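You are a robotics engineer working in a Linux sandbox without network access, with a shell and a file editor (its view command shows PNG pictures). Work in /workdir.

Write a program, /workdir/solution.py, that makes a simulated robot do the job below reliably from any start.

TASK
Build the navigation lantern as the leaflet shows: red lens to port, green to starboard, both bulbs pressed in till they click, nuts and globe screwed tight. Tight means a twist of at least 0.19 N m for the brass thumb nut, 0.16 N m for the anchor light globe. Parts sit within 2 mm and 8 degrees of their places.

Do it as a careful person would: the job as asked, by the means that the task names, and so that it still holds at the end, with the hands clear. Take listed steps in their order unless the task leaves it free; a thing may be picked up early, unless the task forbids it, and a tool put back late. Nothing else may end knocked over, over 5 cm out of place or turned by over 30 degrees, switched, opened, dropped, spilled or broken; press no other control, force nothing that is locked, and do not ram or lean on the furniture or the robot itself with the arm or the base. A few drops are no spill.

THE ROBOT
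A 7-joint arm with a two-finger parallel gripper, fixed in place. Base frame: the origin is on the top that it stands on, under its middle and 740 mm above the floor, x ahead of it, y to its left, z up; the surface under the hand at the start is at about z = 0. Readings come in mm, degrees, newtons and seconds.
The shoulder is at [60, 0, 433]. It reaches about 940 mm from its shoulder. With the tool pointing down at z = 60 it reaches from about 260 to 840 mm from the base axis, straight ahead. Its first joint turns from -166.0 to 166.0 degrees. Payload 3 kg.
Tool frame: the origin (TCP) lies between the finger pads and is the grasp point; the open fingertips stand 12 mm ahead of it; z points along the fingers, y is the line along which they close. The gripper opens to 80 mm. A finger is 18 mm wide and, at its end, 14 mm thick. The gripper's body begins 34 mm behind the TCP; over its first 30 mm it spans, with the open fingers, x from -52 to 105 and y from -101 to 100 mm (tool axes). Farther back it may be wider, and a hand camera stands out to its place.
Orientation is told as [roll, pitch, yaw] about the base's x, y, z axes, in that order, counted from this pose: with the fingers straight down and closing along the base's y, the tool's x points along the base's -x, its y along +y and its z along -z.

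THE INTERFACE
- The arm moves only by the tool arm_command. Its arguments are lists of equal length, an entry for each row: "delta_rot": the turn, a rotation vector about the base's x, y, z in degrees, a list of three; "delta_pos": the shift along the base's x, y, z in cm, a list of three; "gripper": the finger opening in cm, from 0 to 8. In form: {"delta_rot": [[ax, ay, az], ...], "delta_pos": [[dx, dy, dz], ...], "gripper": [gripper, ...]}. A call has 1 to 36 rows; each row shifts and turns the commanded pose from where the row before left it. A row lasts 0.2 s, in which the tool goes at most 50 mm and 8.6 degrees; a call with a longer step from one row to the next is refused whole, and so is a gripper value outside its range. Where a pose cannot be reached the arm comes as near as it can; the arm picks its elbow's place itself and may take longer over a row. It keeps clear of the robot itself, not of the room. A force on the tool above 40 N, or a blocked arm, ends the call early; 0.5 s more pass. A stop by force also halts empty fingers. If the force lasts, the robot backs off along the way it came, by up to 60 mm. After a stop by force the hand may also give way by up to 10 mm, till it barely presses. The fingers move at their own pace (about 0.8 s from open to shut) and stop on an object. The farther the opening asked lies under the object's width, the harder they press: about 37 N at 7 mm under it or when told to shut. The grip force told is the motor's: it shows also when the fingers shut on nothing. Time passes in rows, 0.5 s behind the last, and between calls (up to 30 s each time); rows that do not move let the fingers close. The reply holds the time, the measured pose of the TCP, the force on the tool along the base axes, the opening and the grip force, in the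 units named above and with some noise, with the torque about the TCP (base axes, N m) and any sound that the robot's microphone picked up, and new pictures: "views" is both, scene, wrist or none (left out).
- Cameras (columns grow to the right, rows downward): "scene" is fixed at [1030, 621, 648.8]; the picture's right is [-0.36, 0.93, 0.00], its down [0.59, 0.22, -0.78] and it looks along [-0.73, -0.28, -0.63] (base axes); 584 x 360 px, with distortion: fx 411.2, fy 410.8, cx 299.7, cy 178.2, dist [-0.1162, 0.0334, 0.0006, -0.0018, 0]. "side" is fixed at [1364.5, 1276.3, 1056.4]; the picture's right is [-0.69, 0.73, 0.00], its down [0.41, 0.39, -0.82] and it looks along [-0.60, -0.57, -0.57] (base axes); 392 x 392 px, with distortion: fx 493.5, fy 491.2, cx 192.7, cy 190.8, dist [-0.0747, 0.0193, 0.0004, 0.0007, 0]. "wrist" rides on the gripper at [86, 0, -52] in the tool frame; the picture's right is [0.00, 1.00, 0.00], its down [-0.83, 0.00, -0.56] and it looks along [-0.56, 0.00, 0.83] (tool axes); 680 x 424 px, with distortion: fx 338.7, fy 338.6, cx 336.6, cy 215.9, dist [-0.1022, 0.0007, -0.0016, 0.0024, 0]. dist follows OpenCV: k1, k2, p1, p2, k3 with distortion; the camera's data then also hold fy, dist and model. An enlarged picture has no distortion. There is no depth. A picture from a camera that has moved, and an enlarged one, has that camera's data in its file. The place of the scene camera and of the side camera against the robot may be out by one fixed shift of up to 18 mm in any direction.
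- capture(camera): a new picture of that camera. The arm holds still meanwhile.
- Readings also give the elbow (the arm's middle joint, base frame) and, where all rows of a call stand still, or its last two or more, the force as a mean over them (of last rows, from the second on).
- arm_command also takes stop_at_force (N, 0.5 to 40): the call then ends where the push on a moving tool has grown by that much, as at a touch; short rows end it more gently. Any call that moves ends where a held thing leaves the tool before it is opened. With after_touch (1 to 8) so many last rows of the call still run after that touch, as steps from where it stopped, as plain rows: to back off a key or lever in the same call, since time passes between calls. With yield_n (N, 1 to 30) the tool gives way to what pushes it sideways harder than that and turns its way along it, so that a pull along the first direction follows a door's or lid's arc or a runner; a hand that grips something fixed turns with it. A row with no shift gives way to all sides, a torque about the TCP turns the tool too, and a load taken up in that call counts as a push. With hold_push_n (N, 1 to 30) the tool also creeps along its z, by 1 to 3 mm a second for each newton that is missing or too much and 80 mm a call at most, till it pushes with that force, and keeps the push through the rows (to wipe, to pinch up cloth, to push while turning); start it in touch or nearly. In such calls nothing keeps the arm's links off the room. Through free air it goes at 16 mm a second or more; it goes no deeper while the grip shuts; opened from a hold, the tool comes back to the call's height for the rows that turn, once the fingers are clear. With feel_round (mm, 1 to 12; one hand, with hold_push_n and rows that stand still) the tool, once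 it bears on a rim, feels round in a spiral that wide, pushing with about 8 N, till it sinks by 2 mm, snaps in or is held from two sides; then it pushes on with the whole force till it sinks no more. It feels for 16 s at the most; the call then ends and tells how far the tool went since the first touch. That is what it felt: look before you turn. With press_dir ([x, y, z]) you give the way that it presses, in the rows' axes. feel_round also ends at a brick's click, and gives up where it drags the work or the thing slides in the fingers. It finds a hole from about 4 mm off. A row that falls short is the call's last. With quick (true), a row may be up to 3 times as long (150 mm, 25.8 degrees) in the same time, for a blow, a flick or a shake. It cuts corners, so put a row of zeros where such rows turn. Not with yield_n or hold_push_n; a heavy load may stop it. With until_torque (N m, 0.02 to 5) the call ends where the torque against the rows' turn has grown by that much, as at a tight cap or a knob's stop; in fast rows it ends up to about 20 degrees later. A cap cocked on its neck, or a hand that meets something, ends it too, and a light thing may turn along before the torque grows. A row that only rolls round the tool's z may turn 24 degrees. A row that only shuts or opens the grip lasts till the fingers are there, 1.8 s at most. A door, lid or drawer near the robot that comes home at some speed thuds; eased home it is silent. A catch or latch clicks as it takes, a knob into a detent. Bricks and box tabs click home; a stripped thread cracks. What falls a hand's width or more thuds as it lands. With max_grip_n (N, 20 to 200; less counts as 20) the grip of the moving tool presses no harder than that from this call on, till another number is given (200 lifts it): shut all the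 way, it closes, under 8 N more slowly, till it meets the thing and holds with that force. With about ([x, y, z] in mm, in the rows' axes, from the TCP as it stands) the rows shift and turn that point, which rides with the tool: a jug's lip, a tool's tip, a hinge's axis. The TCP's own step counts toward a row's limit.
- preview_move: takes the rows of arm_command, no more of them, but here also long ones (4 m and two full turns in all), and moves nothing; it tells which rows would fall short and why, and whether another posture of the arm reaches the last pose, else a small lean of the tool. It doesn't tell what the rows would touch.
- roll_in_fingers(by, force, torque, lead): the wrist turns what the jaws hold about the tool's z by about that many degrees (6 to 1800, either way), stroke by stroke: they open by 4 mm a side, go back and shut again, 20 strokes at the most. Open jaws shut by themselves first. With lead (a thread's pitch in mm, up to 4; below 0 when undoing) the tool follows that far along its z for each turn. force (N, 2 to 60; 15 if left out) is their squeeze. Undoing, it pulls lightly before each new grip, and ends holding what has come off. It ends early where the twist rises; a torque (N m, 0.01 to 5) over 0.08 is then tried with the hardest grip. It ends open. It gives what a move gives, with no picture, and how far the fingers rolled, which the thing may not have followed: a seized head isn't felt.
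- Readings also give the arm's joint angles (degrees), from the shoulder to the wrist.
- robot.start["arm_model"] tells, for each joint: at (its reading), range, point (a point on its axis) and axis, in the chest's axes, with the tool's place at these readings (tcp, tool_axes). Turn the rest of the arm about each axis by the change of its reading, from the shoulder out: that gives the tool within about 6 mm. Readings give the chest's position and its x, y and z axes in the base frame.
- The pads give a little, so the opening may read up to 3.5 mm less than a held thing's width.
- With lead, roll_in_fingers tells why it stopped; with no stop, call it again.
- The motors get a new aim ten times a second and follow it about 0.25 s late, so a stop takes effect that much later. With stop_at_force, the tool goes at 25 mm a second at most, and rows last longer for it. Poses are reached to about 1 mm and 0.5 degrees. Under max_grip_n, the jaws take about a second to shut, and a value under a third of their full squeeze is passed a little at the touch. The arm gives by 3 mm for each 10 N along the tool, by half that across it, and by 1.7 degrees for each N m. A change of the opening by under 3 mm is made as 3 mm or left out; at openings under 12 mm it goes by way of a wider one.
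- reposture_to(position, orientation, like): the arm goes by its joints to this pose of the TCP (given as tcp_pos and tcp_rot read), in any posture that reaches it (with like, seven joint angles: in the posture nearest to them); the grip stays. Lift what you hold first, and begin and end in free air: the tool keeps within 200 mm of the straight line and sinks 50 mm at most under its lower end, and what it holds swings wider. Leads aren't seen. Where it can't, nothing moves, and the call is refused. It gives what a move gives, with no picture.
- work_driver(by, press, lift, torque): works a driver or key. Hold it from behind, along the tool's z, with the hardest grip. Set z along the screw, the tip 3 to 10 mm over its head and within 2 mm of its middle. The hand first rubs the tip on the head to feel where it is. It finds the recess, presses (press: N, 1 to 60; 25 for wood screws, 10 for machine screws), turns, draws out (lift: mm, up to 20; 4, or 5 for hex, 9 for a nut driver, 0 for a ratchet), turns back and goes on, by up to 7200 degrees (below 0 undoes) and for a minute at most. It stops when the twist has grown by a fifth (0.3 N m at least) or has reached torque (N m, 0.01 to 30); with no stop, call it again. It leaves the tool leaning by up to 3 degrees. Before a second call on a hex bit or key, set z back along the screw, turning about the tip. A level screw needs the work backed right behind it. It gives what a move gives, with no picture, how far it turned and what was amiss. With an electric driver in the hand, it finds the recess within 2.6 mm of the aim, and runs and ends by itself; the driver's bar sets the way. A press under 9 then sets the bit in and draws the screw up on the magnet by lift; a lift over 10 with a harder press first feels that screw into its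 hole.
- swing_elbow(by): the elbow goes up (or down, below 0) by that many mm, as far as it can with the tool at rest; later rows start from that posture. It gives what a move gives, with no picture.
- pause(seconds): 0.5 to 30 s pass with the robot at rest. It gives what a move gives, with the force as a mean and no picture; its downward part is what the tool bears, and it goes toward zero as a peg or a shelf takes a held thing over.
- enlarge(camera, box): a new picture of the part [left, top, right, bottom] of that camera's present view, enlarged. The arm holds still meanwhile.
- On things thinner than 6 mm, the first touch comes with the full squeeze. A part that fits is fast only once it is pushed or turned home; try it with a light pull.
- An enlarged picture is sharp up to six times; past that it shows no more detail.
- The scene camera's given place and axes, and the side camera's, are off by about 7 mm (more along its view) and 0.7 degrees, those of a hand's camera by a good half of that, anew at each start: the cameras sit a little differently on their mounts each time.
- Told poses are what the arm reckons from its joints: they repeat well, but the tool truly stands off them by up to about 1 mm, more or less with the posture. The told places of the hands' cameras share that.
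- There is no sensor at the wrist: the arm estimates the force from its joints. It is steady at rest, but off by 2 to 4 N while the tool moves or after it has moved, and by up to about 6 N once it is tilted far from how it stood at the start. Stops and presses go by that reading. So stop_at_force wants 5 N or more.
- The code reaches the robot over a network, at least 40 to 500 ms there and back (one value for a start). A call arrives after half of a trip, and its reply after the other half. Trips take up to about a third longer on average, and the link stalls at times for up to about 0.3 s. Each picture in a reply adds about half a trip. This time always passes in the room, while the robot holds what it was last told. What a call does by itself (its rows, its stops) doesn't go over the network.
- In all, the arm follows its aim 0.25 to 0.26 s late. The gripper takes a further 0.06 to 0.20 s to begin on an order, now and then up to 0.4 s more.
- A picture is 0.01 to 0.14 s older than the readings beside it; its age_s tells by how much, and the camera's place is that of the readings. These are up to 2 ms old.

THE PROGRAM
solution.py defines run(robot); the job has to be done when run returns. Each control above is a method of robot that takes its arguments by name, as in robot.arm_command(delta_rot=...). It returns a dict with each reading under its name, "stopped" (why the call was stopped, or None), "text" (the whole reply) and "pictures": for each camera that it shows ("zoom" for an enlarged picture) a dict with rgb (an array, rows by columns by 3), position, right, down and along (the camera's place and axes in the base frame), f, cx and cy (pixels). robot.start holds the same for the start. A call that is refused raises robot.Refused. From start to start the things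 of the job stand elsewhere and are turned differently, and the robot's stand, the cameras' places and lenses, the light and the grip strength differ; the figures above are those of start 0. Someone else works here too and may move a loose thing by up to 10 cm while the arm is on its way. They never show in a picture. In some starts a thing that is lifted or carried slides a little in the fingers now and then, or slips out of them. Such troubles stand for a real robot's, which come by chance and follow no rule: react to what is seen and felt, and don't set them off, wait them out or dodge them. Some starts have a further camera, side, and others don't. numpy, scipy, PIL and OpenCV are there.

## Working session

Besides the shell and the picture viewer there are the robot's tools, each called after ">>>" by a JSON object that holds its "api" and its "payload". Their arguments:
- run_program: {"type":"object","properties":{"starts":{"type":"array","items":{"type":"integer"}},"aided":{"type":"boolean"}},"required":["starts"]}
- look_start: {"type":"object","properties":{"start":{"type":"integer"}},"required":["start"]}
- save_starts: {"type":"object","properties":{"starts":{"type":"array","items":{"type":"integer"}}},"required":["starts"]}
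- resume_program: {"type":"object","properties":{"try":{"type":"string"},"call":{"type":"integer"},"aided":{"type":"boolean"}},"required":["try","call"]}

Start 0 reads:
time: 0.0
tcp_pos: [203.9, 443.2, 274.9]
tcp_rot: [0.0, -0.1, -0.1]
wrist_force: [0.0, 0.0, 0.0]
wrist_torque: [0.0, 0.0, 0.0]
width: 80.0
grasp_force: 0.1
joint angles: [71.3, 1.1, 0.8, 143.5, -0.2, 35.4, 72.3]
elbow: [87.1, 84.0, 747.1]
chest position: [0.1, -0.2, 432.9]
chest axes: [[1.0, -0.0002, 0.0], [0.0002, 1.0, 0.0], [0.0, 0.0, 1.0]]
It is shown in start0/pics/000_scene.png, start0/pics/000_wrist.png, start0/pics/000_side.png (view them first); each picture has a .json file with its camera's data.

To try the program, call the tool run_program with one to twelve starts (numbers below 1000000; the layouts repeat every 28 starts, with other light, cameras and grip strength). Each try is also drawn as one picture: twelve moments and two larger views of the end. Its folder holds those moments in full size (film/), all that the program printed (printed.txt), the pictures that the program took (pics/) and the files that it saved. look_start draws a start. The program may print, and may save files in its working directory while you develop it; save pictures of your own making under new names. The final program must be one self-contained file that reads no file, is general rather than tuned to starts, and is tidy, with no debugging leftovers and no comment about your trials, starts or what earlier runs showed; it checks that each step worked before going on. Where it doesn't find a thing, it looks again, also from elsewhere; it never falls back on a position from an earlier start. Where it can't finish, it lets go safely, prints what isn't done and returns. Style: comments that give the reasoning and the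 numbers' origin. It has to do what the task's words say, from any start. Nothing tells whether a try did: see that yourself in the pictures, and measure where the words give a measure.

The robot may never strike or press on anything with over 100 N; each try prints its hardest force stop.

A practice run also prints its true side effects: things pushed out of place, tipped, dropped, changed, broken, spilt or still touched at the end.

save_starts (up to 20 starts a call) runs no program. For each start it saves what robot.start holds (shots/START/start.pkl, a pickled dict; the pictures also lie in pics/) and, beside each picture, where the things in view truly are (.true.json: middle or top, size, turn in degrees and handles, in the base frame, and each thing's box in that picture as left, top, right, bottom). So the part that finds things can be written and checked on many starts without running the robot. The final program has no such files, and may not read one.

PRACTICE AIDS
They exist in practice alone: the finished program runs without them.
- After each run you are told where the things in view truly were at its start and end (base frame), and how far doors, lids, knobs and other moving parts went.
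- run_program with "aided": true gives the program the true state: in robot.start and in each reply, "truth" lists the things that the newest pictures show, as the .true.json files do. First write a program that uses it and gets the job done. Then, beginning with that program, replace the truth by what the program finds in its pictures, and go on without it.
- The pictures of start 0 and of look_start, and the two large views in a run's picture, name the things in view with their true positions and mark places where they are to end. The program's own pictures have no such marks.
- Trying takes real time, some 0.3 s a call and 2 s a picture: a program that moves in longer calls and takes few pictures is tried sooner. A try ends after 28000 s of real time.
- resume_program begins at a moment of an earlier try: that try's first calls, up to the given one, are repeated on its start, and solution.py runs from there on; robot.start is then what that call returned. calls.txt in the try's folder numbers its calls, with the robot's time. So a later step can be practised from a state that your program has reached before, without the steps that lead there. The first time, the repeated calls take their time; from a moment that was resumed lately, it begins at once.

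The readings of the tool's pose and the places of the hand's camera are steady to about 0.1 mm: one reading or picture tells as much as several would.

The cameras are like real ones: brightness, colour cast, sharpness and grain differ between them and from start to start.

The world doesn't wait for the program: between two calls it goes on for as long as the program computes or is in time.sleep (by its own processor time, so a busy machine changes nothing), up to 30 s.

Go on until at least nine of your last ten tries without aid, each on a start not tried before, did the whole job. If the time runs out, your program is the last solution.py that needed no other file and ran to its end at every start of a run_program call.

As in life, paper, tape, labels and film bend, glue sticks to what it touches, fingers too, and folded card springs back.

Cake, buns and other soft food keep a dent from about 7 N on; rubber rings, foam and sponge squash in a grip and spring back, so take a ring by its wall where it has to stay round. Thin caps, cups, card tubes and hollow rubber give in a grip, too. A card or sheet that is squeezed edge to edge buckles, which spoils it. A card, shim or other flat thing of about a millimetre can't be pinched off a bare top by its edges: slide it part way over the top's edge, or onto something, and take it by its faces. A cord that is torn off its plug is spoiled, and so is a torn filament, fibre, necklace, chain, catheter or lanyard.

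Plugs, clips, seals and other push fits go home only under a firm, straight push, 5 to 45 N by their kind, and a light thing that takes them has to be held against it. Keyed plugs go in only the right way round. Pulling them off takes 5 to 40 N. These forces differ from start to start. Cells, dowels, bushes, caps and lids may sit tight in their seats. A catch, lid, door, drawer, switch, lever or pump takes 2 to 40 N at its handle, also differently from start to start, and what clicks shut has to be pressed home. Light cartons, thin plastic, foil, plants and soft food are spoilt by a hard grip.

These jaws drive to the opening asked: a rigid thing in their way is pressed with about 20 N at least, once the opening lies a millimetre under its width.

```bash
cd /workdir; ls -laR . | head -50; cat start0/pics/*.json; nproc; free -g; python3 -c "import cv2,numpy,scipy;print(cv2.__version__,numpy.__version__,scipy.__version__)"
```

```text
.:
total 16
drwxr-xr-x  4 agent agent 4096 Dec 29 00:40 .
drwxr-xr-x 22 root  root  4096 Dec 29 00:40 ..
drwxr-xr-x  2 agent agent 4096 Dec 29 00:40 pics
drwxr-xr-x  3 agent agent 4096 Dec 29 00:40 start0

./pics:
total 8
drwxr-xr-x 2 agent agent 4096 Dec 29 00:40 .
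drwxr-xr-x 4 agent agent 4096 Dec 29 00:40 ..

./start0:
total 12
drwxr-xr-x 3 agent agent 4096 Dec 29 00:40 .
drwxr-xr-x 4 agent agent 4096 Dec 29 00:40 ..
drwxr-xr-x 2 agent agent 4096 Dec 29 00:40 pics

./start0/pics:
total 1056
drwxr-xr-x 2 agent agent   4096 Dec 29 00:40 .
drwxr-xr-x 3 agent agent   4096 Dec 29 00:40 ..
-rw-r--r-- 1 agent agent    274 Jan  1  1970 000_scene.json
-rw-r--r-- 1 agent agent 327981 Jan  1  1970 000_scene.png
-rw-r--r-- 1 agent agent    275 Jan  1  1970 000_side.json
-rw-r--r-- 1 agent agent 294863 Jan  1  1970 000_side.png
-rw-r--r-- 1 agent agent    272 Jan  1  1970 000_wrist.json
-rw-r--r-- 1 agent agent 431397 Jan  1  1970 000_wrist.png
{"position": [1030.0, 621.0, 648.8], "right": [-0.3552, 0.9348, 0.0], "down": [0.5895, 0.224, -0.7761], "along": [-0.7255, -0.2757, -0.6306], "f": 411.2, "cx": 299.7, "cy": 178.2, "fy": 410.8, "dist": [-0.1162, 0.0334, 0.0006, -0.0018, 0], "model": "radial", "age_s": 0.043}{"position": [1364.5, 1276.3, 1056.4], "right": [-0.6862, 0.7274, 0.0], "down": [0.4127, 0.3893, -0.8235], "along": [-0.599, -0.5651, -0.5673], "f": 493.5, "cx": 192.7, "cy": 190.8, "fy": 491.2, "dist": [-0.0747, 0.0193, 0.0004, 0.0007, 0], "model": "radial", "age_s": 0.034}{"position": [117.2, 444.2, 326.4], "right": [0.0028, 1.0, -0.0017], "down": [0.8266, -0.0013, 0.5629], "along": [0.5629, -0.003, -0.8266], "f": 338.7, "cx": 336.6, "cy": 215.9, "fy": 338.6, "dist": [-0.1022, 0.0007, -0.0016, 0.0024, 0], "model": "radial", "age_s": 0.021}2
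               total        used        free      shared  buff/cache   available
Mem:               3           0           3           0           0           3
Swap:              0           0           0
4.12.0 2.3.5 1.16.1
```

View /workdir/start0/pics/000_scene.png

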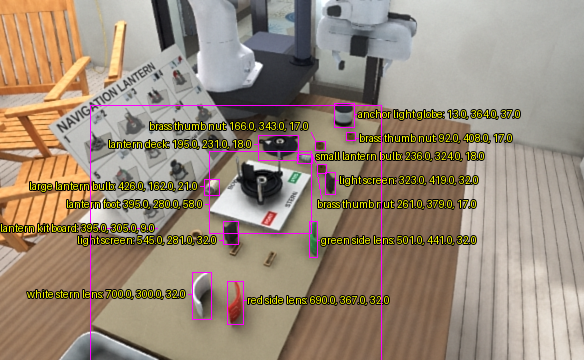

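View /workdir/start0/pics/000_wrist.png

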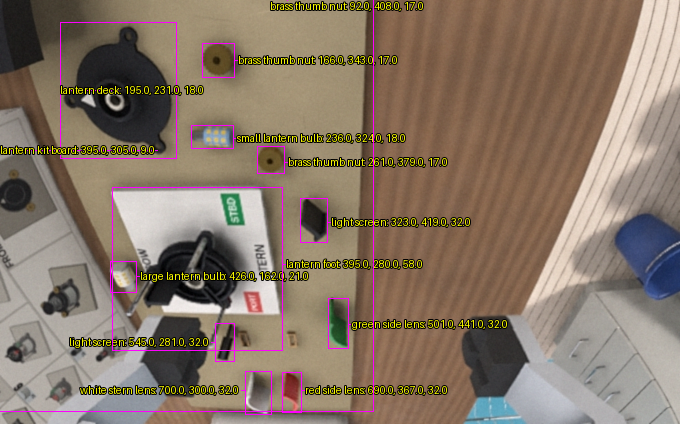

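View /workdir/start0/pics/000_side.png

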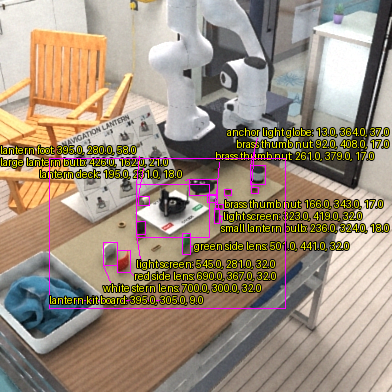

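>>> {"api": "save_starts", "payload": {"starts": [0,1,2,3,4,5,6,7,8,9,10,11,12,13]}}

```text
shots/0: start.pkl, pics/000_scene.true.json, pics/000_wrist.true.json, pics/000_side.true.json
shots/1: start.pkl, pics/000_scene.true.json, pics/000_wrist.true.json, pics/000_side.true.json
shots/2: start.pkl, pics/000_scene.true.json, pics/000_wrist.true.json, pics/000_side.true.json
shots/3: start.pkl, pics/000_scene.true.json, pics/000_wrist.true.json, pics/000_side.true.json
shots/4: start.pkl, pics/000_scene.true.json, pics/000_wrist.true.json, pics/000_side.true.json
shots/5: start.pkl, pics/000_scene.true.json, pics/000_wrist.true.json, pics/000_side.true.json
shots/6: start.pkl, pics/000_scene.true.json, pics/000_wrist.true.json, pics/000_side.true.json
shots/7: start.pkl, pics/000_scene.true.json, pics/000_wrist.true.json, pics/000_side.true.json
shots/8: start.pkl, pics/000_scene.true.json, pics/000_wrist.true.json, pics/000_side.true.json
shots/9: start.pkl, pics/000_scene.true.json, pics/000_wrist.true.json, pics/000_side.true.json
shots/10: start.pkl, pics/000_scene.true.json, pics/000_wrist.true.json, pics/000_side.true.json
shots/11: start.pkl, pics/000_scene.true.json, pics/000_wrist.true.json, pics/000_side.true.json
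shots/12: start.pkl, pics/000_scene.true.json, pics/000_wrist.true.json, pics/000_side.true.json
shots/13: start.pkl, pics/000_scene.true.json, pics/000_wrist.true.json, pics/000_side.true.json
```

>>> {"api": "look_start", "payload": {"start": 1}}

```text
time: 0.0
tcp_pos: [-215.0, -386.1, 266.4]
tcp_rot: [0.0, 0.0, 0.0]
wrist_force: [0.0, 0.0, 0.0]
wrist_torque: [0.0, 0.0, 0.0]
width: 79.9
grasp_force: 0.1
joint angles: [-124.3, 3.4, -1.1, 142.2, 0.1, 34.4, -125.5]
elbow: [2.1, -82.1, 744.1]
chest position: [0.0, -0.2, 433.0]
chest axes: [[1.0, 0.0002, 0.0], [-0.0002, 1.0, 0.0], [0.0, 0.0, 1.0]]
pictures: runs/002_start1/pics/000_scene.png, runs/002_start1/pics/000_wrist.png, runs/002_start1/pics/000_side.png
```

```bash
cd /workdir; ls shots/0 shots/0/pics; cat shots/0/pics/000_scene.true.json; echo; python3 -c "
import pickle
d=pickle.load(open('shots/0/start.pkl','rb'))
for k,v in d.items():
    if k=='pictures':
        for c,p in v.items(): print(c,{a:(b if a!='rgb' else b.shape) for a,b in p.items()})
    else: print(k,repr(v))
"
```

```text
shots/0:
pics
start.pkl

shots/0/pics:
000_scene.json
000_scene.png
000_scene.true.json
000_side.json
000_side.png
000_side.true.json
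000_wrist.json
000_wrist.png
000_wrist.true.json
{"time_s": 0.0, "things": [{"name": "light screen", "centre": [323.0, 419.0, 32.0], "size": [27.0, 16.0, 46.0], "yaw": 44.0, "tilt": 0, "foot_top_z": [9.0, 55.0], "box": [325, 172, 335, 194]}, {"name": "light screen", "centre": [545.0, 281.0, 32.0], "size": [27.0, 16.0, 46.0], "yaw": -17.0, "tilt": 0, "foot_top_z": [9.0, 55.0], "box": [223, 221, 238, 244]}, {"name": "red side lens", "centre": [690.0, 367.0, 32.0], "size": [15.0, 58.0, 45.0], "yaw": 104.0, "tilt": 0, "foot_top_z": [9.0, 54.0], "box": [227, 281, 243, 324]}, {"name": "white stern lens", "centre": [700.0, 300.0, 32.0], "size": [21.0, 68.0, 45.0], "yaw": -71.0, "tilt": 0, "foot_top_z": [9.0, 54.0], "box": [192, 272, 211, 319]}, {"name": "green side lens", "centre": [501.0, 441.0, 32.0], "size": [15.0, 58.0, 45.0], "yaw": -69.0, "tilt": 0, "foot_top_z": [9.0, 54.0], "box": [309, 221, 317, 257]}, {"name": "lantern deck", "centre": [195.0, 231.0, 18.0], "size": [120.0, 113.0, 18.0], "yaw": 180.0, "tilt": 0, "foot_top_z": [9.0, 27.0], "box": [258, 135, 298, 160]}, {"name": "large lantern bulb", "centre": [426.0, 162.0, 21.0], "size": [24.0, 24.0, 40.0], "yaw": 0.0, "tilt": 90, "foot_top_z": [9.0, 33.0], "box": [204, 179, 219, 195]}, {"name": "small lantern bulb", "centre": [236.0, 324.0, 18.0], "size": [18.0, 18.0, 38.0], "yaw": -94.0, "tilt": 90, "foot_top_z": [9.0, 27.0], "box": [297, 154, 312, 163]}, {"name": "brass thumb nut", "centre": [166.0, 343.0, 17.0], "size": [25.0, 25.0, 15.0], "yaw": 10.0, "tilt": 0, "foot_top_z": [9.0, 24.0], "box": [315, 141, 325, 150]}, {"name": "brass thumb nut", "centre": [261.0, 379.0, 17.0], "size": [25.0, 25.0, 15.0], "yaw": -147.0, "tilt": 0, "foot_top_z": [9.0, 24.0], "box": [317, 164, 326, 173]}, {"name": "brass thumb nut",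 "centre": [92.0, 408.0, 17.0], "size": [25.0, 25.0, 15.0], "yaw": 131.0, "tilt": 0, "foot_top_z": [9.0, 24.0], "box": [346, 132, 355, 140]}, {"name": "anchor light globe", "centre": [13.0, 364.0, 37.0], "size": [54.0, 54.0, 56.0], "yaw": -106.0, "tilt": 0, "foot_top_z": [9.0, 65.0], "box": [334, 103, 354, 127]}, {"name": "lantern foot", "centre": [395.0, 280.0, 58.0], "size": [200.0, 170.0, 98.0], "yaw": 180.0, "tilt": 0, "foot_top_z": [9.0, 107.0], "box": [209, 151, 311, 233]}, {"name": "lantern kit board", "centre": [395.0, 305.0, 9.0], "size": [840.0, 330.0, 17.0], "yaw": 180.0, "tilt": 0, "foot_top_z": [0.0, 17.0], "box": [90, 105, 381, 371]}]}
stopped None
text 'time: 0.0\ntcp_pos: [203.9, 443.2, 274.9]\ntcp_rot: [0.0, -0.1, -0.1]\nwrist_force: [0.0, 0.0, 0.0]\nwrist_torque: [0.0, 0.0, 0.0]\nwidth: 80.0\ngrasp_force: 0.1\njoint angles: [71.3, 1.1, 0.8, 143.5, -0.2, 35.4, 72.3]\nelbow: [87.1, 84.0, 747.1]\nchest position: [0.1, -0.2, 432.9]\nchest axes: [[1.0, -0.0002, 0.0], [0.0002, 1.0, 0.0], [0.0, 0.0, 1.0]]'
time 0.0
tcp_pos [203.9, 443.2, 274.9]
tcp_rot [0.0, -0.1, -0.1]
wrist_force [0.0, 0.0, 0.0]
wrist_torque [0.0, 0.0, 0.0]
width 80.0
grasp_force 0.1
joint angles [71.3, 1.1, 0.8, 143.5, -0.2, 35.4, 72.3]
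elbow [87.1, 84.0, 747.1]
chest position [0.1, -0.2, 432.9]
chest axes [[1.0, -0.0002, 0.0], [0.0002, 1.0, 0.0], [0.0, 0.0, 1.0]]
scene {'position': array([1030. ,  621. ,  648.8]), 'right': array([-0.3552,  0.9348,  0.    ]), 'down': array([ 0.5895,  0.224 , -0.7761]), 'along': array([-0.7255, -0.2757, -0.6306]), 'f': 411.2, 'cx': 299.7, 'cy': 178.2, 'fy': 410.8, 'dist': array([-0.1162,  0.0334,  0.0006, -0.0018,  0.    ]), 'model': 'radial', 'age_s': 0.043, 'rgb': (360, 584, 3)}
wrist {'position': array([117.2, 444.2, 326.4]), 'right': array([ 0.0028,  1.    , -0.0017]), 'down': array([ 0.8266, -0.0013,  0.5629]), 'along': array([ 0.5629, -0.003 , -0.8266]), 'f': 338.7, 'cx': 336.6, 'cy': 215.9, 'fy': 338.6, 'dist': array([-0.1022,  0.0007, -0.0016,  0.0024,  0.    ]), 'model': 'radial', 'age_s': 0.021, 'rgb': (424, 680, 3)}
side {'position': array([1364.5, 1276.3, 1056.4]), 'right': array([-0.6862,  0.7274,  0.    ]), 'down': array([ 0.4127,  0.3893, -0.8235]), 'along': array([-0.599 , -0.5651, -0.5673]), 'f': 493.5, 'cx': 192.7, 'cy': 190.8, 'fy': 491.2, 'dist': array([-0.0747,  0.0193,  0.0004,  0.0007,  0.    ]), 'model': 'radial', 'age_s': 0.034, 'rgb': (392, 392, 3)}
arm_model {'at': [71.28, 1.08, 0.76, 143.55, -0.17, 35.38, 72.29], 'range': [[-164.0, 164.0], [-99.0, 99.0], [-164.0, 164.0], [6.0, 174.0], [-164.0, 164.0], [-33.0, 179.0], [-209.0, 119.0]], 'point': [[60.0, 0.0, 0.0], [60.0, 0.0, 0.0], [61.9, 5.6, 316.0], [87.3, 84.1, 314.4], [176.6, 359.6, 49.1], [176.6, 359.6, 49.1], [203.6, 443.3, -57.9]], 'axis': [[0.0, 0.0, 1.0], [-0.9471, 0.3209, 0.0], [0.006, 0.0178, 0.9998], [-0.9513, 0.3083, 0.0002], [0.1783, 0.5508, -0.8154], [-0.952, 0.306, -0.0015], [0.0014, -0.0005, -1.0]], 'slides': [False, False, False, False, False, False, False], 'tcp': [203.8, 443.2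, -157.9], 'tool_axes': [[-1.0, 0.002, -0.0014], [0.002, 1.0, -0.0005], [0.0014, -0.0005, -1.0]]}
```

View /workdir/runs/002_start1/pics/000_scene.png

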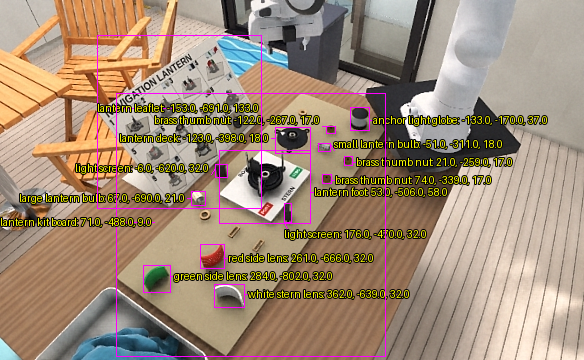

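View /workdir/runs/002_start1/pics/000_wrist.png

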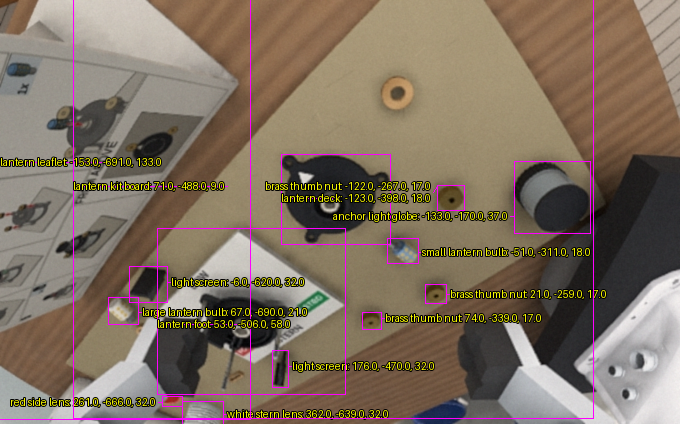

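>>> {"api": "save_starts", "payload": {"starts": [14,15,16,17,18,19,20,21,22,23,24,25,26,27]}}

```text
shots/14: start.pkl, pics/000_scene.true.json, pics/000_wrist.true.json, pics/000_side.true.json
shots/15: start.pkl, pics/000_scene.true.json, pics/000_wrist.true.json, pics/000_side.true.json
shots/16: start.pkl, pics/000_scene.true.json, pics/000_wrist.true.json, pics/000_side.true.json
shots/17: start.pkl, pics/000_scene.true.json, pics/000_wrist.true.json, pics/000_side.true.json
shots/18: start.pkl, pics/000_scene.true.json, pics/000_wrist.true.json, pics/000_side.true.json
shots/19: start.pkl, pics/000_scene.true.json, pics/000_wrist.true.json, pics/000_side.true.json
shots/20: start.pkl, pics/000_scene.true.json, pics/000_wrist.true.json, pics/000_side.true.json
shots/21: start.pkl, pics/000_scene.true.json, pics/000_wrist.true.json, pics/000_side.true.json
shots/22: start.pkl, pics/000_scene.true.json, pics/000_wrist.true.json, pics/000_side.true.json
shots/23: start.pkl, pics/000_scene.true.json, pics/000_wrist.true.json, pics/000_side.true.json
shots/24: start.pkl, pics/000_scene.true.json, pics/000_wrist.true.json, pics/000_side.true.json
start 25: the simulator could not run this start; take another
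shots/26: start.pkl, pics/000_scene.true.json, pics/000_wrist.true.json, pics/000_side.true.json
shots/27: start.pkl, pics/000_scene.true.json, pics/000_wrist.true.json, pics/000_side.true.json
```

```bash
cd /workdir; mkdir -p tmp; cat > tmp/sheet.py <<'E'
import pickle,json,numpy as np,cv2,glob
rows=[]
for s in range(28):
    d=pickle.load(open(f'shots/{s}/start.pkl','rb'))
    th={}
    for f in glob.glob(f'shots/{s}/pics/*.true.json'):
        for t in json.load(open(f))['things']:
            th[(t['name'],tuple(t['centre']))]=t
    print(s,d['tcp_pos'],d['tcp_rot'],d['joint angles'],list(d['pictures']),d['pictures']['scene']['position'])
    for k in sorted(th):
        t=th[k]
        print('    ',t['name'],t['centre'],t['size'],t['yaw'],t['tilt'], 'r=%.0f'%np.hypot(*t['centre'][:2]))
    rows.append(d['pictures']['scene']['rgb'])
for i in range(0,28,9):
    ims=[cv2.resize(r,(584,360)) for r in rows[i:i+9]]
    while len(ims)<9: ims.append(np.zeros_like(ims[0]))
    im=np.vstack([np.hstack(ims[j:j+3]) for j in (0,3,6)])
    cv2.imwrite(f'tmp/sheet{i}.png',im[...,::-1])
E
python3 tmp/sheet.py > tmp/all.txt; head -80 tmp/all.txt; grep -v '^  ' tmp/all.txt
```

```text
0 [203.9, 443.2, 274.9] [0.0, -0.1, -0.1] [71.3, 1.1, 0.8, 143.5, -0.2, 35.4, 72.3] ['scene', 'wrist', 'side'] [1030.   621.   648.8]
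     anchor light globe [13.0, 364.0, 37.0] [54.0, 54.0, 56.0] -106.0 0 r=364
     brass thumb nut [92.0, 408.0, 17.0] [25.0, 25.0, 15.0] 131.0 0 r=418
     brass thumb nut [166.0, 343.0, 17.0] [25.0, 25.0, 15.0] 10.0 0 r=381
     brass thumb nut [261.0, 379.0, 17.0] [25.0, 25.0, 15.0] -147.0 0 r=460
     green side lens [501.0, 441.0, 32.0] [15.0, 58.0, 45.0] -69.0 0 r=667
     lantern deck [195.0, 231.0, 18.0] [120.0, 113.0, 18.0] 180.0 0 r=302
     lantern foot [395.0, 280.0, 58.0] [200.0, 170.0, 98.0] 180.0 0 r=484
     lantern kit board [395.0, 305.0, 9.0] [840.0, 330.0, 17.0] 180.0 0 r=499
     large lantern bulb [426.0, 162.0, 21.0] [24.0, 24.0, 40.0] 0.0 90 r=456
     light screen [323.0, 419.0, 32.0] [27.0, 16.0, 46.0] 44.0 0 r=529
     light screen [545.0, 281.0, 32.0] [27.0, 16.0, 46.0] -17.0 0 r=613
     red side lens [690.0, 367.0, 32.0] [15.0, 58.0, 45.0] 104.0 0 r=782
     small lantern bulb [236.0, 324.0, 18.0] [18.0, 18.0, 38.0] -94.0 90 r=401
     white stern lens [700.0, 300.0, 32.0] [21.0, 68.0, 45.0] -71.0 0 r=762
1 [-215.0, -386.1, 266.4] [0.0, 0.0, 0.0] [-124.3, 3.4, -1.1, 142.2, 0.1, 34.4, -125.5] ['scene', 'wrist', 'side'] [ 735.9 -579.   824.1]
     anchor light globe [-133.0, -170.0, 37.0] [54.0, 54.0, 56.0] -99.0 0 r=216
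     brass thumb nut [-122.0, -267.0, 17.0] [25.0, 25.0, 15.0] -104.0 0 r=294
     brass thumb nut [21.0, -259.0, 17.0] [25.0, 25.0, 15.0] -50.0 0 r=260
     brass thumb nut [74.0, -339.0, 17.0] [25.0, 25.0, 15.0] -140.0 0 r=347
     green side lens [284.0, -802.0, 32.0] [15.0, 58.0, 45.0] -144.0 0 r=851
     lantern deck [-123.0, -398.0, 18.0] [120.0, 113.0, 18.0] 135.0 0 r=417
     lantern foot [53.0, -506.0, 58.0] [200.0, 170.0, 98.0] 135.0 0 r=509
     lantern kit board [71.0, -488.0, 9.0] [840.0, 330.0, 17.0] 135.0 0 r=493
     lantern leaflet [-153.0, -691.0, 133.0] [420.0, 193.0, 265.0] 135.0 0 r=708
     large lantern bulb [67.0, -690.0, 21.0] [24.0, 24.0, 40.0] 25.0 90 r=693
     light screen [-6.0, -620.0, 32.0] [27.0, 16.0, 46.0] 80.0 0 r=620
     light screen [176.0, -470.0, 32.0] [27.0, 16.0, 46.0] -18.0 0 r=502
     red side lens [261.0, -666.0, 32.0] [15.0, 58.0, 45.0] 27.0 0 r=715
     small lantern bulb [-51.0, -311.0, 18.0] [18.0, 18.0, 38.0] -130.0 90 r=315
     white stern lens [362.0, -639.0, 32.0] [21.0, 68.0, 45.0] 146.0 0 r=734
2 [278.9, 329.2, 311.4] [0.0, 0.0, 0.0] [54.4, -15.1, 2.1, 155.1, 0.8, 40.0, 55.8] ['scene', 'wrist', 'side'] [-145.6  960.5  767.8]
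     anchor light globe [289.0, 33.0, 37.0] [54.0, 54.0, 56.0] 134.0 0 r=291
     brass thumb nut [170.0, 83.0, 17.0] [25.0, 25.0, 15.0] -172.0 0 r=189
     brass thumb nut [270.0, 203.0, 17.0] [25.0, 25.0, 15.0] -85.0 0 r=338
     brass thumb nut [278.0, 138.0, 17.0] [25.0, 25.0, 15.0] -173.0 0 r=310
     green side lens [169.0, 451.0, 32.0] [15.0, 58.0, 45.0] 78.0 0 r=482
     lantern deck [369.0, 195.0, 18.0] [120.0, 113.0, 18.0] -90.0 0 r=417
     lantern foot [320.0, 395.0, 58.0] [200.0, 170.0, 98.0] -90.0 0 r=508
     lantern kit board [295.0, 395.0, 9.0] [840.0, 330.0, 17.0] -90.0 0 r=493
     lantern leaflet [585.0, 380.0, 133.0] [420.0, 193.0, 265.0] -89.0 0 r=698
     large lantern bulb [443.0, 512.0, 21.0] [24.0, 24.0, 40.0] 155.0 90 r=677
     light screen [176.0, 348.0, 32.0] [27.0, 16.0, 46.0] -92.0 0 r=390
     light screen [387.0, 597.0, 32.0] [27.0, 16.0, 46.0] -33.0 0 r=711
     red side lens [258.0, 760.0, 32.0] [15.0, 58.0, 45.0] -130.0 0 r=803
     small lantern bulb [395.0, 75.0, 28.0] [18.0, 18.0, 38.0] -90.0 0 r=402
     white stern lens [148.0, 730.0, 32.0] [21.0, 68.0, 45.0] 26.0 0 r=745
3 [495.7, -133.6, 269.1] [0.0, 0.0, 0.0] [-17.0, 0.4, 0.0, 145.6, 0.0, 34.0, -17.0] ['scene', 'wrist', 'side'] [  98.5 -738.6  843.5]
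     anchor light globe [277.0, -521.0, 37.0] [54.0, 54.0, 56.0] -173.0 0 r=590
     brass thumb nut [164.0, -505.0, 17.0] [25.0, 25.0, 15.0] 111.0 0 r=531
     brass thumb nut [180.0, -377.0, 17.0] [25.0, 25.0, 15.0] 178.0 0 r=418
     brass thumb nut [210.0, -471.0, 17.0] [25.0, 25.0, 15.0] -90.0 0 r=516
     green side lens [188.0, -70.0, 32.0] [15.0, 58.0, 45.0] -144.0 0 r=201
     lantern deck [369.0, -405.0, 18.0] [120.0, 113.0, 18.0] -90.0 0 r=548
     lantern foot [320.0, -205.0, 58.0] [200.0, 170.0, 98.0] -90.0 0 r=380
     lantern kit board [295.0, -205.0, 9.0] [840.0, 330.0, 17.0] -90.0 0 r=359
     lantern leaflet [593.0, -238.0, 133.0] [420.0, 193.0, 265.0] -90.0 0 r=639
     large lantern bulb [307.0, 19.0, 21.0] [24.0, 24.0, 40.0] 56.0 90 r=308
     light screen [184.0, -152.0, 32.0] [27.0, 16.0, 46.0] 62.0 0 r=239
     light screen [452.0, -96.0, 32.0] [27.0, 16.0, 46.0] -72.0 0 r=462
     red side lens [164.0, 102.0, 32.0] [15.0, 58.0, 45.0] -122.0 0 r=193
     small lantern bulb [275.0, -359.0, 18.0] [18.0, 18.0, 38.0] 65.0 90 r=452
     white stern lens [318.0, 170.0, 32.0] [21.0, 68.0, 45.0] -59.0 0 r=361
4 [460.4, 152.5, 310.1] [0.0, 0.0, 0.0] [18.5, -9.3, 2.4, 149.3, 0.6, 40.0, 20.4] ['scene', 'wrist', 'side'] [1007.2  806.7  645. ]
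     anchor light globe [60.0, 315.0, 37.0] [54.0, 54.0, 56.0] 180.0 0 r=321
     brass thumb nut [44.0, 385.0, 17.0] [25.0, 25.0, 15.0] 28.0 0 r=388
     brass thumb nut [126.0, 458.0, 17.0] [25.0, 25.0, 15.0] 68.0 0 r=475
     brass thumb nut [186.0, 434.0, 17.0] [25.0, 25.0, 15.0] -113.0 0 r=472
     green side lens [648.0, 225.0, 32.0] [15.0, 58.0, 45.0] 115.0 0 r=686
     lantern deck [195.0, 231.0, 18.0] [120.0, 113.0, 18.0] 180.0 0 r=302
     lantern foot [395.0, 280.0, 58.0] [200.0, 170.0, 98.0] 180.0 0 r=484
     lantern kit board [395.0, 305.0, 9.0] [840.0, 330.0, 17.0] 180.0 0 r=499
     lantern leaflet [418.0, 12.0, 133.0] [420.0, 193.0, 265.0] 178.0 0 r=418
     large lantern bulb [572.0, 166.0, 21.0] [24.0, 24.0, 40.0] 158.0 90 r=596
     light screen [420.0, 450.0, 32.0] [27.0, 16.0, 46.0] -21.0 0 r=616
     light screen [616.0, 315.0, 32.0] [27.0, 16.0, 46.0] 17.0 0 r=692
     red side lens [728.0, 413.0, 32.0] [15.0, 58.0, 45.0] -40.0 0 r=837
     small lantern bulb [235.0, 394.0, 18.0] [18.0, 18.0, 38.0] -163.0 90 r=459
     white stern lens [762.0, 292.0, 32.0] [21.0, 68.0, 45.0] 168.0 0 r=816
5 [-10.3, 532.9, 329.6] [0.0, 0.0, 0.0] [107.2, 5.7, -9.8, 127.6, 1.4, 46.8, 96.5] ['scene', 'wrist', 'side'] [-183.8 1101.8  615.2]
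0 [203.9, 443.2, 274.9] [0.0, -0.1, -0.1] [71.3, 1.1, 0.8, 143.5, -0.2, 35.4, 72.3] ['scene', 'wrist', 'side'] [1030.   621.   648.8]
1 [-215.0, -386.1, 266.4] [0.0, 0.0, 0.0] [-124.3, 3.4, -1.1, 142.2, 0.1, 34.4, -125.5] ['scene', 'wrist', 'side'] [ 735.9 -579.   824.1]
2 [278.9, 329.2, 311.4] [0.0, 0.0, 0.0] [54.4, -15.1, 2.1, 155.1, 0.8, 40.0, 55.8] ['scene', 'wrist', 'side'] [-145.6  960.5  767.8]
3 [495.7, -133.6, 269.1] [0.0, 0.0, 0.0] [-17.0, 0.4, 0.0, 145.6, 0.0, 34.0, -17.0] ['scene', 'wrist', 'side'] [  98.5 -738.6  843.5]
4 [460.4, 152.5, 310.1] [0.0, 0.0, 0.0] [18.5, -9.3, 2.4, 149.3, 0.6, 40.0, 20.4] ['scene', 'wrist', 'side'] [1007.2  806.7  645. ]
5 [-10.3, 532.9, 329.6] [0.0, 0.0, 0.0] [107.2, 5.7, -9.8, 127.6, 1.4, 46.8, 96.5] ['scene', 'wrist', 'side'] [-183.8 1101.8  615.2]
6 [475.7, -93.8, 311.4] [0.0, 0.0, 0.0] [15.0, -11.1, -28.3, 149.5, -8.1, 40.6, -6.7] ['scene', 'wrist', 'side'] [1022.1  546.7  737.2]
7 [309.9, 363.2, 323.0] [0.1, 0.0, 0.1] [52.3, -8.9, 3.2, 146.4, 0.8, 42.3, 54.8] ['scene', 'wrist', 'side'] [496.3 917.5 606.8]
8 [455.8, 324.5, 331.8] [-0.1, 0.0, 0.0] [38.6, 1.5, 0.7, 132.6, -0.1, 46.0, 39.4] ['scene', 'wrist', 'side'] [-260.7  654.9  754.1]
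9 [328.3, 343.7, 335.9] [-0.1, 0.0, 0.0] [49.1, -11.1, 3.0, 146.6, 0.8, 44.6, 51.5] ['scene', 'wrist', 'side'] [1016.6  855.5  610.9]
10 [166.4, -506.4, 253.6] [0.1, 0.0, 0.0] [-77.1, 11.0, -1.1, 133.9, 0.3, 35.1, -78.5] ['scene', 'wrist', 'side'] [ 877.7 -501.2  609.2]
11 [445.7, 208.9, 357.4] [0.0, 0.0, 0.0] [26.4, -12.9, 2.1, 144.8, 0.6, 48.1, 27.9] ['scene', 'wrist', 'side'] [971.9 857.  602. ]
12 [455.8, 14.6, 356.4] [0.0, 0.1, -0.1] [0.2, -20.4, 2.0, 152.2, 0.9, 48.3, 1.5] ['scene', 'wrist', 'side'] [1002.   739.5  617.9]
13 [328.8, 390.7, 264.8] [0.0, -0.1, 0.0] [54.3, 3.6, 1.2, 142.2, -0.2, 34.1, 55.7] ['scene', 'wrist', 'side'] [664.2 614.8 900.2]
14 [511.4, 184.1, 302.6] [0.0, 0.0, -0.1] [21.8, 0.9, 0.4, 138.5, 0.0, 40.6, 22.3] ['scene', 'wrist', 'side'] [-164.7  914.4  676.3]
15 [349.4, 338.6, 307.7] [0.0, 0.0, 0.0] [46.4, -6.2, 3.2, 146.3, 0.5, 39.9, 49.1] ['scene', 'wrist', 'side'] [924.3 826.8 658.1]
16 [462.0, 148.4, 255.8] [0.0, 0.0, 0.0] [19.7, -1.6, 0.6, 150.9, 0.0, 30.7, 20.2] ['scene', 'wrist', 'side'] [ 626.  1181.9  814.8]
17 [483.1, -44.0, 309.9] [0.0, 0.0, 0.0] [7.1, -10.0, -13.3, 149.8, -3.6, 40.0, -3.3] ['scene', 'wrist', 'side'] [1044.4  555.3  701.3]
18 [409.4, 162.4, 272.4] [0.1, -0.1, 0.0] [24.2, -10.9, 0.8, 158.4, 0.3, 32.3, 24.7] ['scene', 'wrist', 'side'] [-336.  1016.9 1042.6]
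19 [231.9, -445.6, 306.1] [0.0, 0.1, 0.0] [-67.4, -1.1, -1.5, 140.3, -0.1, 40.7, -68.8] ['scene', 'wrist', 'side'] [1034.9  -14.7  782.2]
20 [124.0, 421.7, 357.0] [0.1, 0.0, -0.1] [77.6, -15.0, 3.8, 147.0, 1.3, 47.9, 80.4] ['scene', 'wrist', 'side'] [828.  846.6 796.1]
21 [161.8, 457.6, 318.1] [0.0, 0.0, 0.0] [75.4, -3.8, 2.1, 141.6, 0.2, 42.2, 77.3] ['scene', 'wrist', 'side'] [-315.9  988.9 1113.9]
22 [489.2, 263.6, 347.6] [0.0, 0.0, 0.1] [31.2, -1.3, 0.3, 133.4, 0.0, 47.9, 31.5] ['scene', 'wrist', 'side'] [ 685.8 1055.1  992.9]
23 [478.3, 260.2, 337.4] [0.0, 0.0, 0.1] [30.3, -2.1, 1.6, 136.1, 0.1, 45.9, 31.8] ['scene', 'wrist', 'side'] [ 93.4 974.1 764.4]
24 [482.2, 43.8, 293.1] [0.1, 0.3, -0.2] [3.3, -7.6, 2.6, 150.5, 0.8, 37.4, 5.4] ['scene', 'wrist', 'side'] [862.9 649.5 870.5]Traceback (most recent call last):
  File "/workdir/tmp/sheet.py", line 4, in <module>
    d=pickle.load(open(f'shots/{s}/start.pkl','rb'))
                  ~~~~^^^^^^^^^^^^^^^^^^^^^^^^^^^^^
FileNotFoundError: [Errno 2] No such file or directory: 'shots/25/start.pkl'
```

```bash
cd /workdir; sed -i 's/for s in range(28):/for s in [i for i in range(28) if i!=25]:/; s/range(0,28,9)/range(0,27,9)/' tmp/sheet.py; python3 tmp/sheet.py > tmp/all.txt; grep -E 'foot|bulb|^[0-9]' tmp/all.txt | sed 's/\[.scene.*//' | cut -c1-110; grep deck tmp/all.txt; grep -E 'lens|screen|globe|nut' tmp/all.txt | awk '{print $(NF-1)}' | sort | uniq -c
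```

```text
0 [203.9, 443.2, 274.9] [0.0, -0.1, -0.1] [71.3, 1.1, 0.8, 143.5, -0.2, 35.4, 72.3] 
     lantern foot [395.0, 280.0, 58.0] [200.0, 170.0, 98.0] 180.0 0 r=484
     large lantern bulb [426.0, 162.0, 21.0] [24.0, 24.0, 40.0] 0.0 90 r=456
     small lantern bulb [236.0, 324.0, 18.0] [18.0, 18.0, 38.0] -94.0 90 r=401
1 [-215.0, -386.1, 266.4] [0.0, 0.0, 0.0] [-124.3, 3.4, -1.1, 142.2, 0.1, 34.4, -125.5] 
     lantern foot [53.0, -506.0, 58.0] [200.0, 170.0, 98.0] 135.0 0 r=509
     large lantern bulb [67.0, -690.0, 21.0] [24.0, 24.0, 40.0] 25.0 90 r=693
     small lantern bulb [-51.0, -311.0, 18.0] [18.0, 18.0, 38.0] -130.0 90 r=315
2 [278.9, 329.2, 311.4] [0.0, 0.0, 0.0] [54.4, -15.1, 2.1, 155.1, 0.8, 40.0, 55.8] 
     lantern foot [320.0, 395.0, 58.0] [200.0, 170.0, 98.0] -90.0 0 r=508
     large lantern bulb [443.0, 512.0, 21.0] [24.0, 24.0, 40.0] 155.0 90 r=677
     small lantern bulb [395.0, 75.0, 28.0] [18.0, 18.0, 38.0] -90.0 0 r=402
3 [495.7, -133.6, 269.1] [0.0, 0.0, 0.0] [-17.0, 0.4, 0.0, 145.6, 0.0, 34.0, -17.0] 
     lantern foot [320.0, -205.0, 58.0] [200.0, 170.0, 98.0] -90.0 0 r=380
     large lantern bulb [307.0, 19.0, 21.0] [24.0, 24.0, 40.0] 56.0 90 r=308
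     small lantern bulb [275.0, -359.0, 18.0] [18.0, 18.0, 38.0] 65.0 90 r=452
4 [460.4, 152.5, 310.1] [0.0, 0.0, 0.0] [18.5, -9.3, 2.4, 149.3, 0.6, 40.0, 20.4] 
     lantern foot [395.0, 280.0, 58.0] [200.0, 170.0, 98.0] 180.0 0 r=484
     large lantern bulb [572.0, 166.0, 21.0] [24.0, 24.0, 40.0] 158.0 90 r=596
     small lantern bulb [235.0, 394.0, 18.0] [18.0, 18.0, 38.0] -163.0 90 r=459
5 [-10.3, 532.9, 329.6] [0.0, 0.0, 0.0] [107.2, 5.7, -9.8, 127.6, 1.4, 46.8, 96.5] 
     large lantern bulb [296.0, 607.0, 21.0] [24.0, 24.0, 40.0] -78.0 90 r=675
     small lantern bulb [171.0, 155.0, 18.0] [18.0, 18.0, 38.0] 60.0 90 r=231
6 [475.7, -93.8, 311.4] [0.0, 0.0, 0.0] [15.0, -11.1, -28.3, 149.5, -8.1, 40.6, -6.7] 
     large lantern bulb [595.0, 165.0, 21.0] [24.0, 24.0, 40.0] 79.0 90 r=617
     small lantern bulb [196.0, 432.0, 18.0] [18.0, 18.0, 38.0] 129.0 90 r=474
7 [309.9, 363.2, 323.0] [0.1, 0.0, 0.1] [52.3, -8.9, 3.2, 146.4, 0.8, 42.3, 54.8] 
     large lantern bulb [638.0, 116.0, 21.0] [24.0, 24.0, 40.0] -133.0 90 r=648
     small lantern bulb [353.0, -41.0, 18.0] [18.0, 18.0, 38.0] 89.0 90 r=355
8 [455.8, 324.5, 331.8] [-0.1, 0.0, 0.0] [38.6, 1.5, 0.7, 132.6, -0.1, 46.0, 39.4] 
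     lantern foot [395.0, 280.0, 58.0] [200.0, 170.0, 98.0] 180.0 0 r=484
     large lantern bulb [597.0, 230.0, 21.0] [24.0, 24.0, 40.0] -151.0 90 r=640
     small lantern bulb [73.0, 264.0, 18.0] [18.0, 18.0, 38.0] 95.0 90 r=274
9 [328.3, 343.7, 335.9] [-0.1, 0.0, 0.0] [49.1, -11.1, 3.0, 146.6, 0.8, 44.6, 51.5] 
     lantern foot [395.0, 280.0, 58.0] [200.0, 170.0, 98.0] 180.0 0 r=484
     large lantern bulb [536.0, 348.0, 21.0] [24.0, 24.0, 40.0] 143.0 90 r=639
     small lantern bulb [248.0, 351.0, 18.0] [18.0, 18.0, 38.0] 77.0 90 r=430
10 [166.4, -506.4, 253.6] [0.1, 0.0, 0.0] [-77.1, 11.0, -1.1, 133.9, 0.3, 35.1, -78.5] 
     lantern foot [53.0, -506.0, 58.0] [200.0, 170.0, 98.0] 135.0 0 r=509
     large lantern bulb [77.0, -709.0, 21.0] [24.0, 24.0, 40.0] -65.0 90 r=713
     small lantern bulb [-9.0, -322.0, 18.0] [18.0, 18.0, 38.0] 101.0 90 r=322
11 [445.7, 208.9, 357.4] [0.0, 0.0, 0.0] [26.4, -12.9, 2.1, 144.8, 0.6, 48.1, 27.9] 
     lantern foot [395.0, 280.0, 58.0] [200.0, 170.0, 98.0] 180.0 0 r=484
     large lantern bulb [600.0, 183.0, 21.0] [24.0, 24.0, 40.0] 65.0 90 r=627
     small lantern bulb [67.0, 440.0, 18.0] [18.0, 18.0, 38.0] -42.0 90 r=445
12 [455.8, 14.6, 356.4] [0.0, 0.1, -0.1] [0.2, -20.4, 2.0, 152.2, 0.9, 48.3, 1.5] 
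     lantern foot [395.0, 280.0, 58.0] [200.0, 170.0, 98.0] 180.0 0 r=484
     large lantern bulb [477.0, 158.0, 21.0] [24.0, 24.0, 40.0] 101.0 90 r=502
     small lantern bulb [173.0, 432.0, 18.0] [18.0, 18.0, 38.0] -88.0 90 r=465
13 [328.8, 390.7, 264.8] [0.0, -0.1, 0.0] [54.3, 3.6, 1.2, 142.2, -0.2, 34.1, 55.7] 
     large lantern bulb [586.0, 157.0, 21.0] [24.0, 24.0, 40.0] 32.0 90 r=607
     small lantern bulb [332.0, -226.0, 28.0] [18.0, 18.0, 38.0] -135.0 0 r=402
14 [511.4, 184.1, 302.6] [0.0, 0.0, -0.1] [21.8, 0.9, 0.4, 138.5, 0.0, 40.6, 22.3] 
     lantern foot [395.0, 280.0, 58.0] [200.0, 170.0, 98.0] 180.0 0 r=484
     large lantern bulb [408.0, 168.0, 21.0] [24.0, 24.0, 40.0] 33.0 90 r=441
     small lantern bulb [218.0, 337.0, 18.0] [18.0, 18.0, 38.0] -153.0 90 r=401
15 [349.4, 338.6, 307.7] [0.0, 0.0, 0.0] [46.4, -6.2, 3.2, 146.3, 0.5, 39.9, 49.1] 
     lantern foot [395.0, 280.0, 58.0] [200.0, 170.0, 98.0] -180.0 0 r=484
     large lantern bulb [473.0, 147.0, 21.0] [24.0, 24.0, 40.0] -14.0 90 r=495
     small lantern bulb [246.0, 454.0, 18.0] [18.0, 18.0, 38.0] 67.0 90 r=516
16 [462.0, 148.4, 255.8] [0.0, 0.0, 0.0] [19.7, -1.6, 0.6, 150.9, 0.0, 30.7, 20.2] 
     lantern foot [506.0, 53.0, 58.0] [200.0, 170.0, 98.0] -135.0 0 r=509
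     large lantern bulb [731.0, 107.0, 21.0] [24.0, 24.0, 40.0] -107.0 90 r=739
     small lantern bulb [332.0, -226.0, 28.0] [18.0, 18.0, 38.0] -135.0 0 r=402
17 [483.1, -44.0, 309.9] [0.0, 0.0, 0.0] [7.1, -10.0, -13.3, 149.8, -3.6, 40.0, -3.3] 
     lantern foot [395.0, 280.0, 58.0] [200.0, 170.0, 98.0] 180.0 0 r=484
     large lantern bulb [541.0, 298.0, 22.0] [24.0, 24.0, 40.0] -161.0 93 r=618
     small lantern bulb [240.0, 337.0, 18.0] [18.0, 18.0, 38.0] 100.0 90 r=414
18 [409.4, 162.4, 272.4] [0.1, -0.1, 0.0] [24.2, -10.9, 0.8, 158.4, 0.3, 32.3, 24.7] 
     lantern foot [320.0, 395.0, 58.0] [200.0, 170.0, 98.0] -90.0 0 r=508
     large lantern bulb [446.0, 522.0, 21.0] [24.0, 24.0, 40.0] -72.0 90 r=687
     small lantern bulb [284.0, 183.0, 18.0] [18.0, 18.0, 38.0] -56.0 90 r=338
19 [231.9, -445.6, 306.1] [0.0, 0.1, 0.0] [-67.4, -1.1, -1.5, 140.3, -0.1, 40.7, -68.8] 
     lantern foot [395.0, -320.0, 58.0] [200.0, 170.0, 98.0] 180.0 0 r=508
     large lantern bulb [511.0, -458.0, 21.0] [24.0, 24.0, 40.0] -175.0 90 r=686
     small lantern bulb [187.0, -263.0, 18.0] [18.0, 18.0, 38.0] -112.0 90 r=323
20 [124.0, 421.7, 357.0] [0.1, 0.0, -0.1] [77.6, -15.0, 3.8, 147.0, 1.3, 47.9, 80.4] 
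     large lantern bulb [325.0, 155.0, 21.0] [24.0, 24.0, 40.0] -9.0 90 r=360
     small lantern bulb [103.0, 454.0, 18.0] [18.0, 18.0, 38.0] 70.0 90 r=466
21 [161.8, 457.6, 318.1] [0.0, 0.0, 0.0] [75.4, -3.8, 2.1, 141.6, 0.2, 42.2, 77.3] 
     lantern foot [320.0, 395.0, 58.0] [200.0, 170.0, 98.0] -90.0 0 r=508
     large lantern bulb [326.0, 566.0, 21.0] [24.0, 24.0, 40.0] -137.0 90 r=653
     small lantern bulb [197.0, 180.0, 18.0] [18.0, 18.0, 38.0] -13.0 90 r=267
22 [489.2, 263.6, 347.6] [0.0, 0.0, 0.1] [31.2, -1.3, 0.3, 133.4, 0.0, 47.9, 31.5] 
     lantern foot [506.0, 53.0, 58.0] [200.0, 170.0, 98.0] -135.0 0 r=509
     large lantern bulb [714.0, 92.0, 21.0] [24.0, 24.0, 40.0] -42.0 90 r=720
     small lantern bulb [332.0, -226.0, 28.0] [18.0, 18.0, 38.0] -135.0 0 r=402
23 [478.3, 260.2, 337.4] [0.0, 0.0, 0.1] [30.3, -2.1, 1.6, 136.1, 0.1, 45.9, 31.8] 
     lantern foot [320.0, 395.0, 58.0] [200.0, 170.0, 98.0] -90.0 0 r=508
     large lantern bulb [265.0, 558.0, 21.0] [24.0, 24.0, 40.0] -5.0 90 r=618
     small lantern bulb [395.0, 75.0, 28.0] [18.0, 18.0, 38.0] -90.0 0 r=402
24 [482.2, 43.8, 293.1] [0.1, 0.3, -0.2] [3.3, -7.6, 2.6, 150.5, 0.8, 37.4, 5.4] 
     lantern foot [395.0, 280.0, 58.0] [200.0, 170.0, 98.0] 180.0 0 r=484
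     large lantern bulb [598.0, 194.0, 21.0] [24.0, 24.0, 40.0] 72.0 90 r=629
     small lantern bulb [150.0, 320.0, 18.0] [18.0, 18.0, 38.0] 123.0 90 r=353
26 [320.1, 428.4, 278.6] [0.0, 0.0, 0.0] [59.0, 5.7, -0.2, 136.7, 0.0, 37.6, 58.7] 
     lantern foot [320.0, 395.0, 58.0] [200.0, 170.0, 98.0] -90.0 0 r=508
     large lantern bulb [450.0, 483.0, 21.0] [24.0, 24.0, 40.0] 84.0 90 r=660
     small lantern bulb [335.0, 105.0, 18.0] [18.0, 18.0, 38.0] -59.0 90 r=351
27 [197.6, 445.1, 270.2] [0.0, 0.0, 0.0] [72.4, 1.7, 0.4, 143.7, 0.0, 34.6, 72.8] 
     lantern foot [395.0, 280.0, 58.0] [200.0, 170.0, 98.0] 180.0 0 r=484
     large lantern bulb [551.0, 170.0, 21.0] [24.0, 24.0, 40.0] -24.0 90 r=577
     small lantern bulb [172.0, 428.0, 18.0] [18.0, 18.0, 38.0] 163.0 90 r=461
     lantern deck [195.0, 231.0, 18.0] [120.0, 113.0, 18.0] 180.0 0 r=302
     lantern deck [-123.0, -398.0, 18.0] [120.0, 113.0, 18.0] 135.0 0 r=417
     lantern deck [369.0, 195.0, 18.0] [120.0, 113.0, 18.0] -90.0 0 r=417
     lantern deck [369.0, -405.0, 18.0] [120.0, 113.0, 18.0] -90.0 0 r=548
     lantern deck [195.0, 231.0, 18.0] [120.0, 113.0, 18.0] 180.0 0 r=302
     lantern deck [369.0, 195.0, 18.0] [120.0, 113.0, 18.0] -90.0 0 r=417
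     lantern deck [195.0, 231.0, 18.0] [120.0, 113.0, 18.0] 180.0 0 r=302
     lantern deck [399.0, -123.0, 18.0] [120.0, 113.0, 18.0] -135.0 0 r=418
     lantern deck [195.0, 231.0, 18.0] [120.0, 113.0, 18.0] 180.0 0 r=302
     lantern deck [195.0, 231.0, 18.0] [120.0, 113.0, 18.0] 180.0 0 r=302
     lantern deck [-123.0, -398.0, 18.0] [120.0, 113.0, 18.0] 135.0 0 r=417
     lantern deck [195.0, 231.0, 18.0] [120.0, 113.0, 18.0] 180.0 0 r=302
     lantern deck [195.0, 231.0, 18.0] [120.0, 113.0, 18.0] 180.0 0 r=302
     lantern deck [398.0, -123.0, 18.0] [120.0, 113.0, 18.0] -135.0 0 r=417
     lantern deck [195.0, 231.0, 18.0] [120.0, 113.0, 18.0] 180.0 0 r=302
     lantern deck [195.0, 231.0, 18.0] [120.0, 113.0, 18.0] -180.0 0 r=302
     lantern deck [398.0, -123.0, 18.0] [120.0, 113.0, 18.0] -135.0 0 r=417
     lantern deck [195.0, 231.0, 18.0] [120.0, 113.0, 18.0] 180.0 0 r=302
     lantern deck [369.0, 195.0, 18.0] [120.0, 113.0, 18.0] -90.0 0 r=417
     lantern deck [195.0, -369.0, 18.0] [120.0, 113.0, 18.0] 180.0 0 r=417
     lantern deck [195.0, 231.0, 18.0] [120.0, 113.0, 18.0] 180.0 0 r=302
     lantern deck [369.0, 195.0, 18.0] [120.0, 113.0, 18.0] -90.0 0 r=417
     lantern deck [399.0, -123.0, 18.0] [120.0, 113.0, 18.0] -135.0 0 r=418
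     lantern deck [369.0, 195.0, 18.0] [120.0, 113.0, 18.0] -90.0 0 r=417
     lantern deck [195.0, 231.0, 18.0] [120.0, 113.0, 18.0] 180.0 0 r=302
     lantern deck [369.0, 195.0, 18.0] [120.0, 113.0, 18.0] -90.0 0 r=417
     lantern deck [195.0, 231.0, 18.0] [120.0, 113.0, 18.0] 180.0 0 r=302
    238 0
      1 17
      4 90
```

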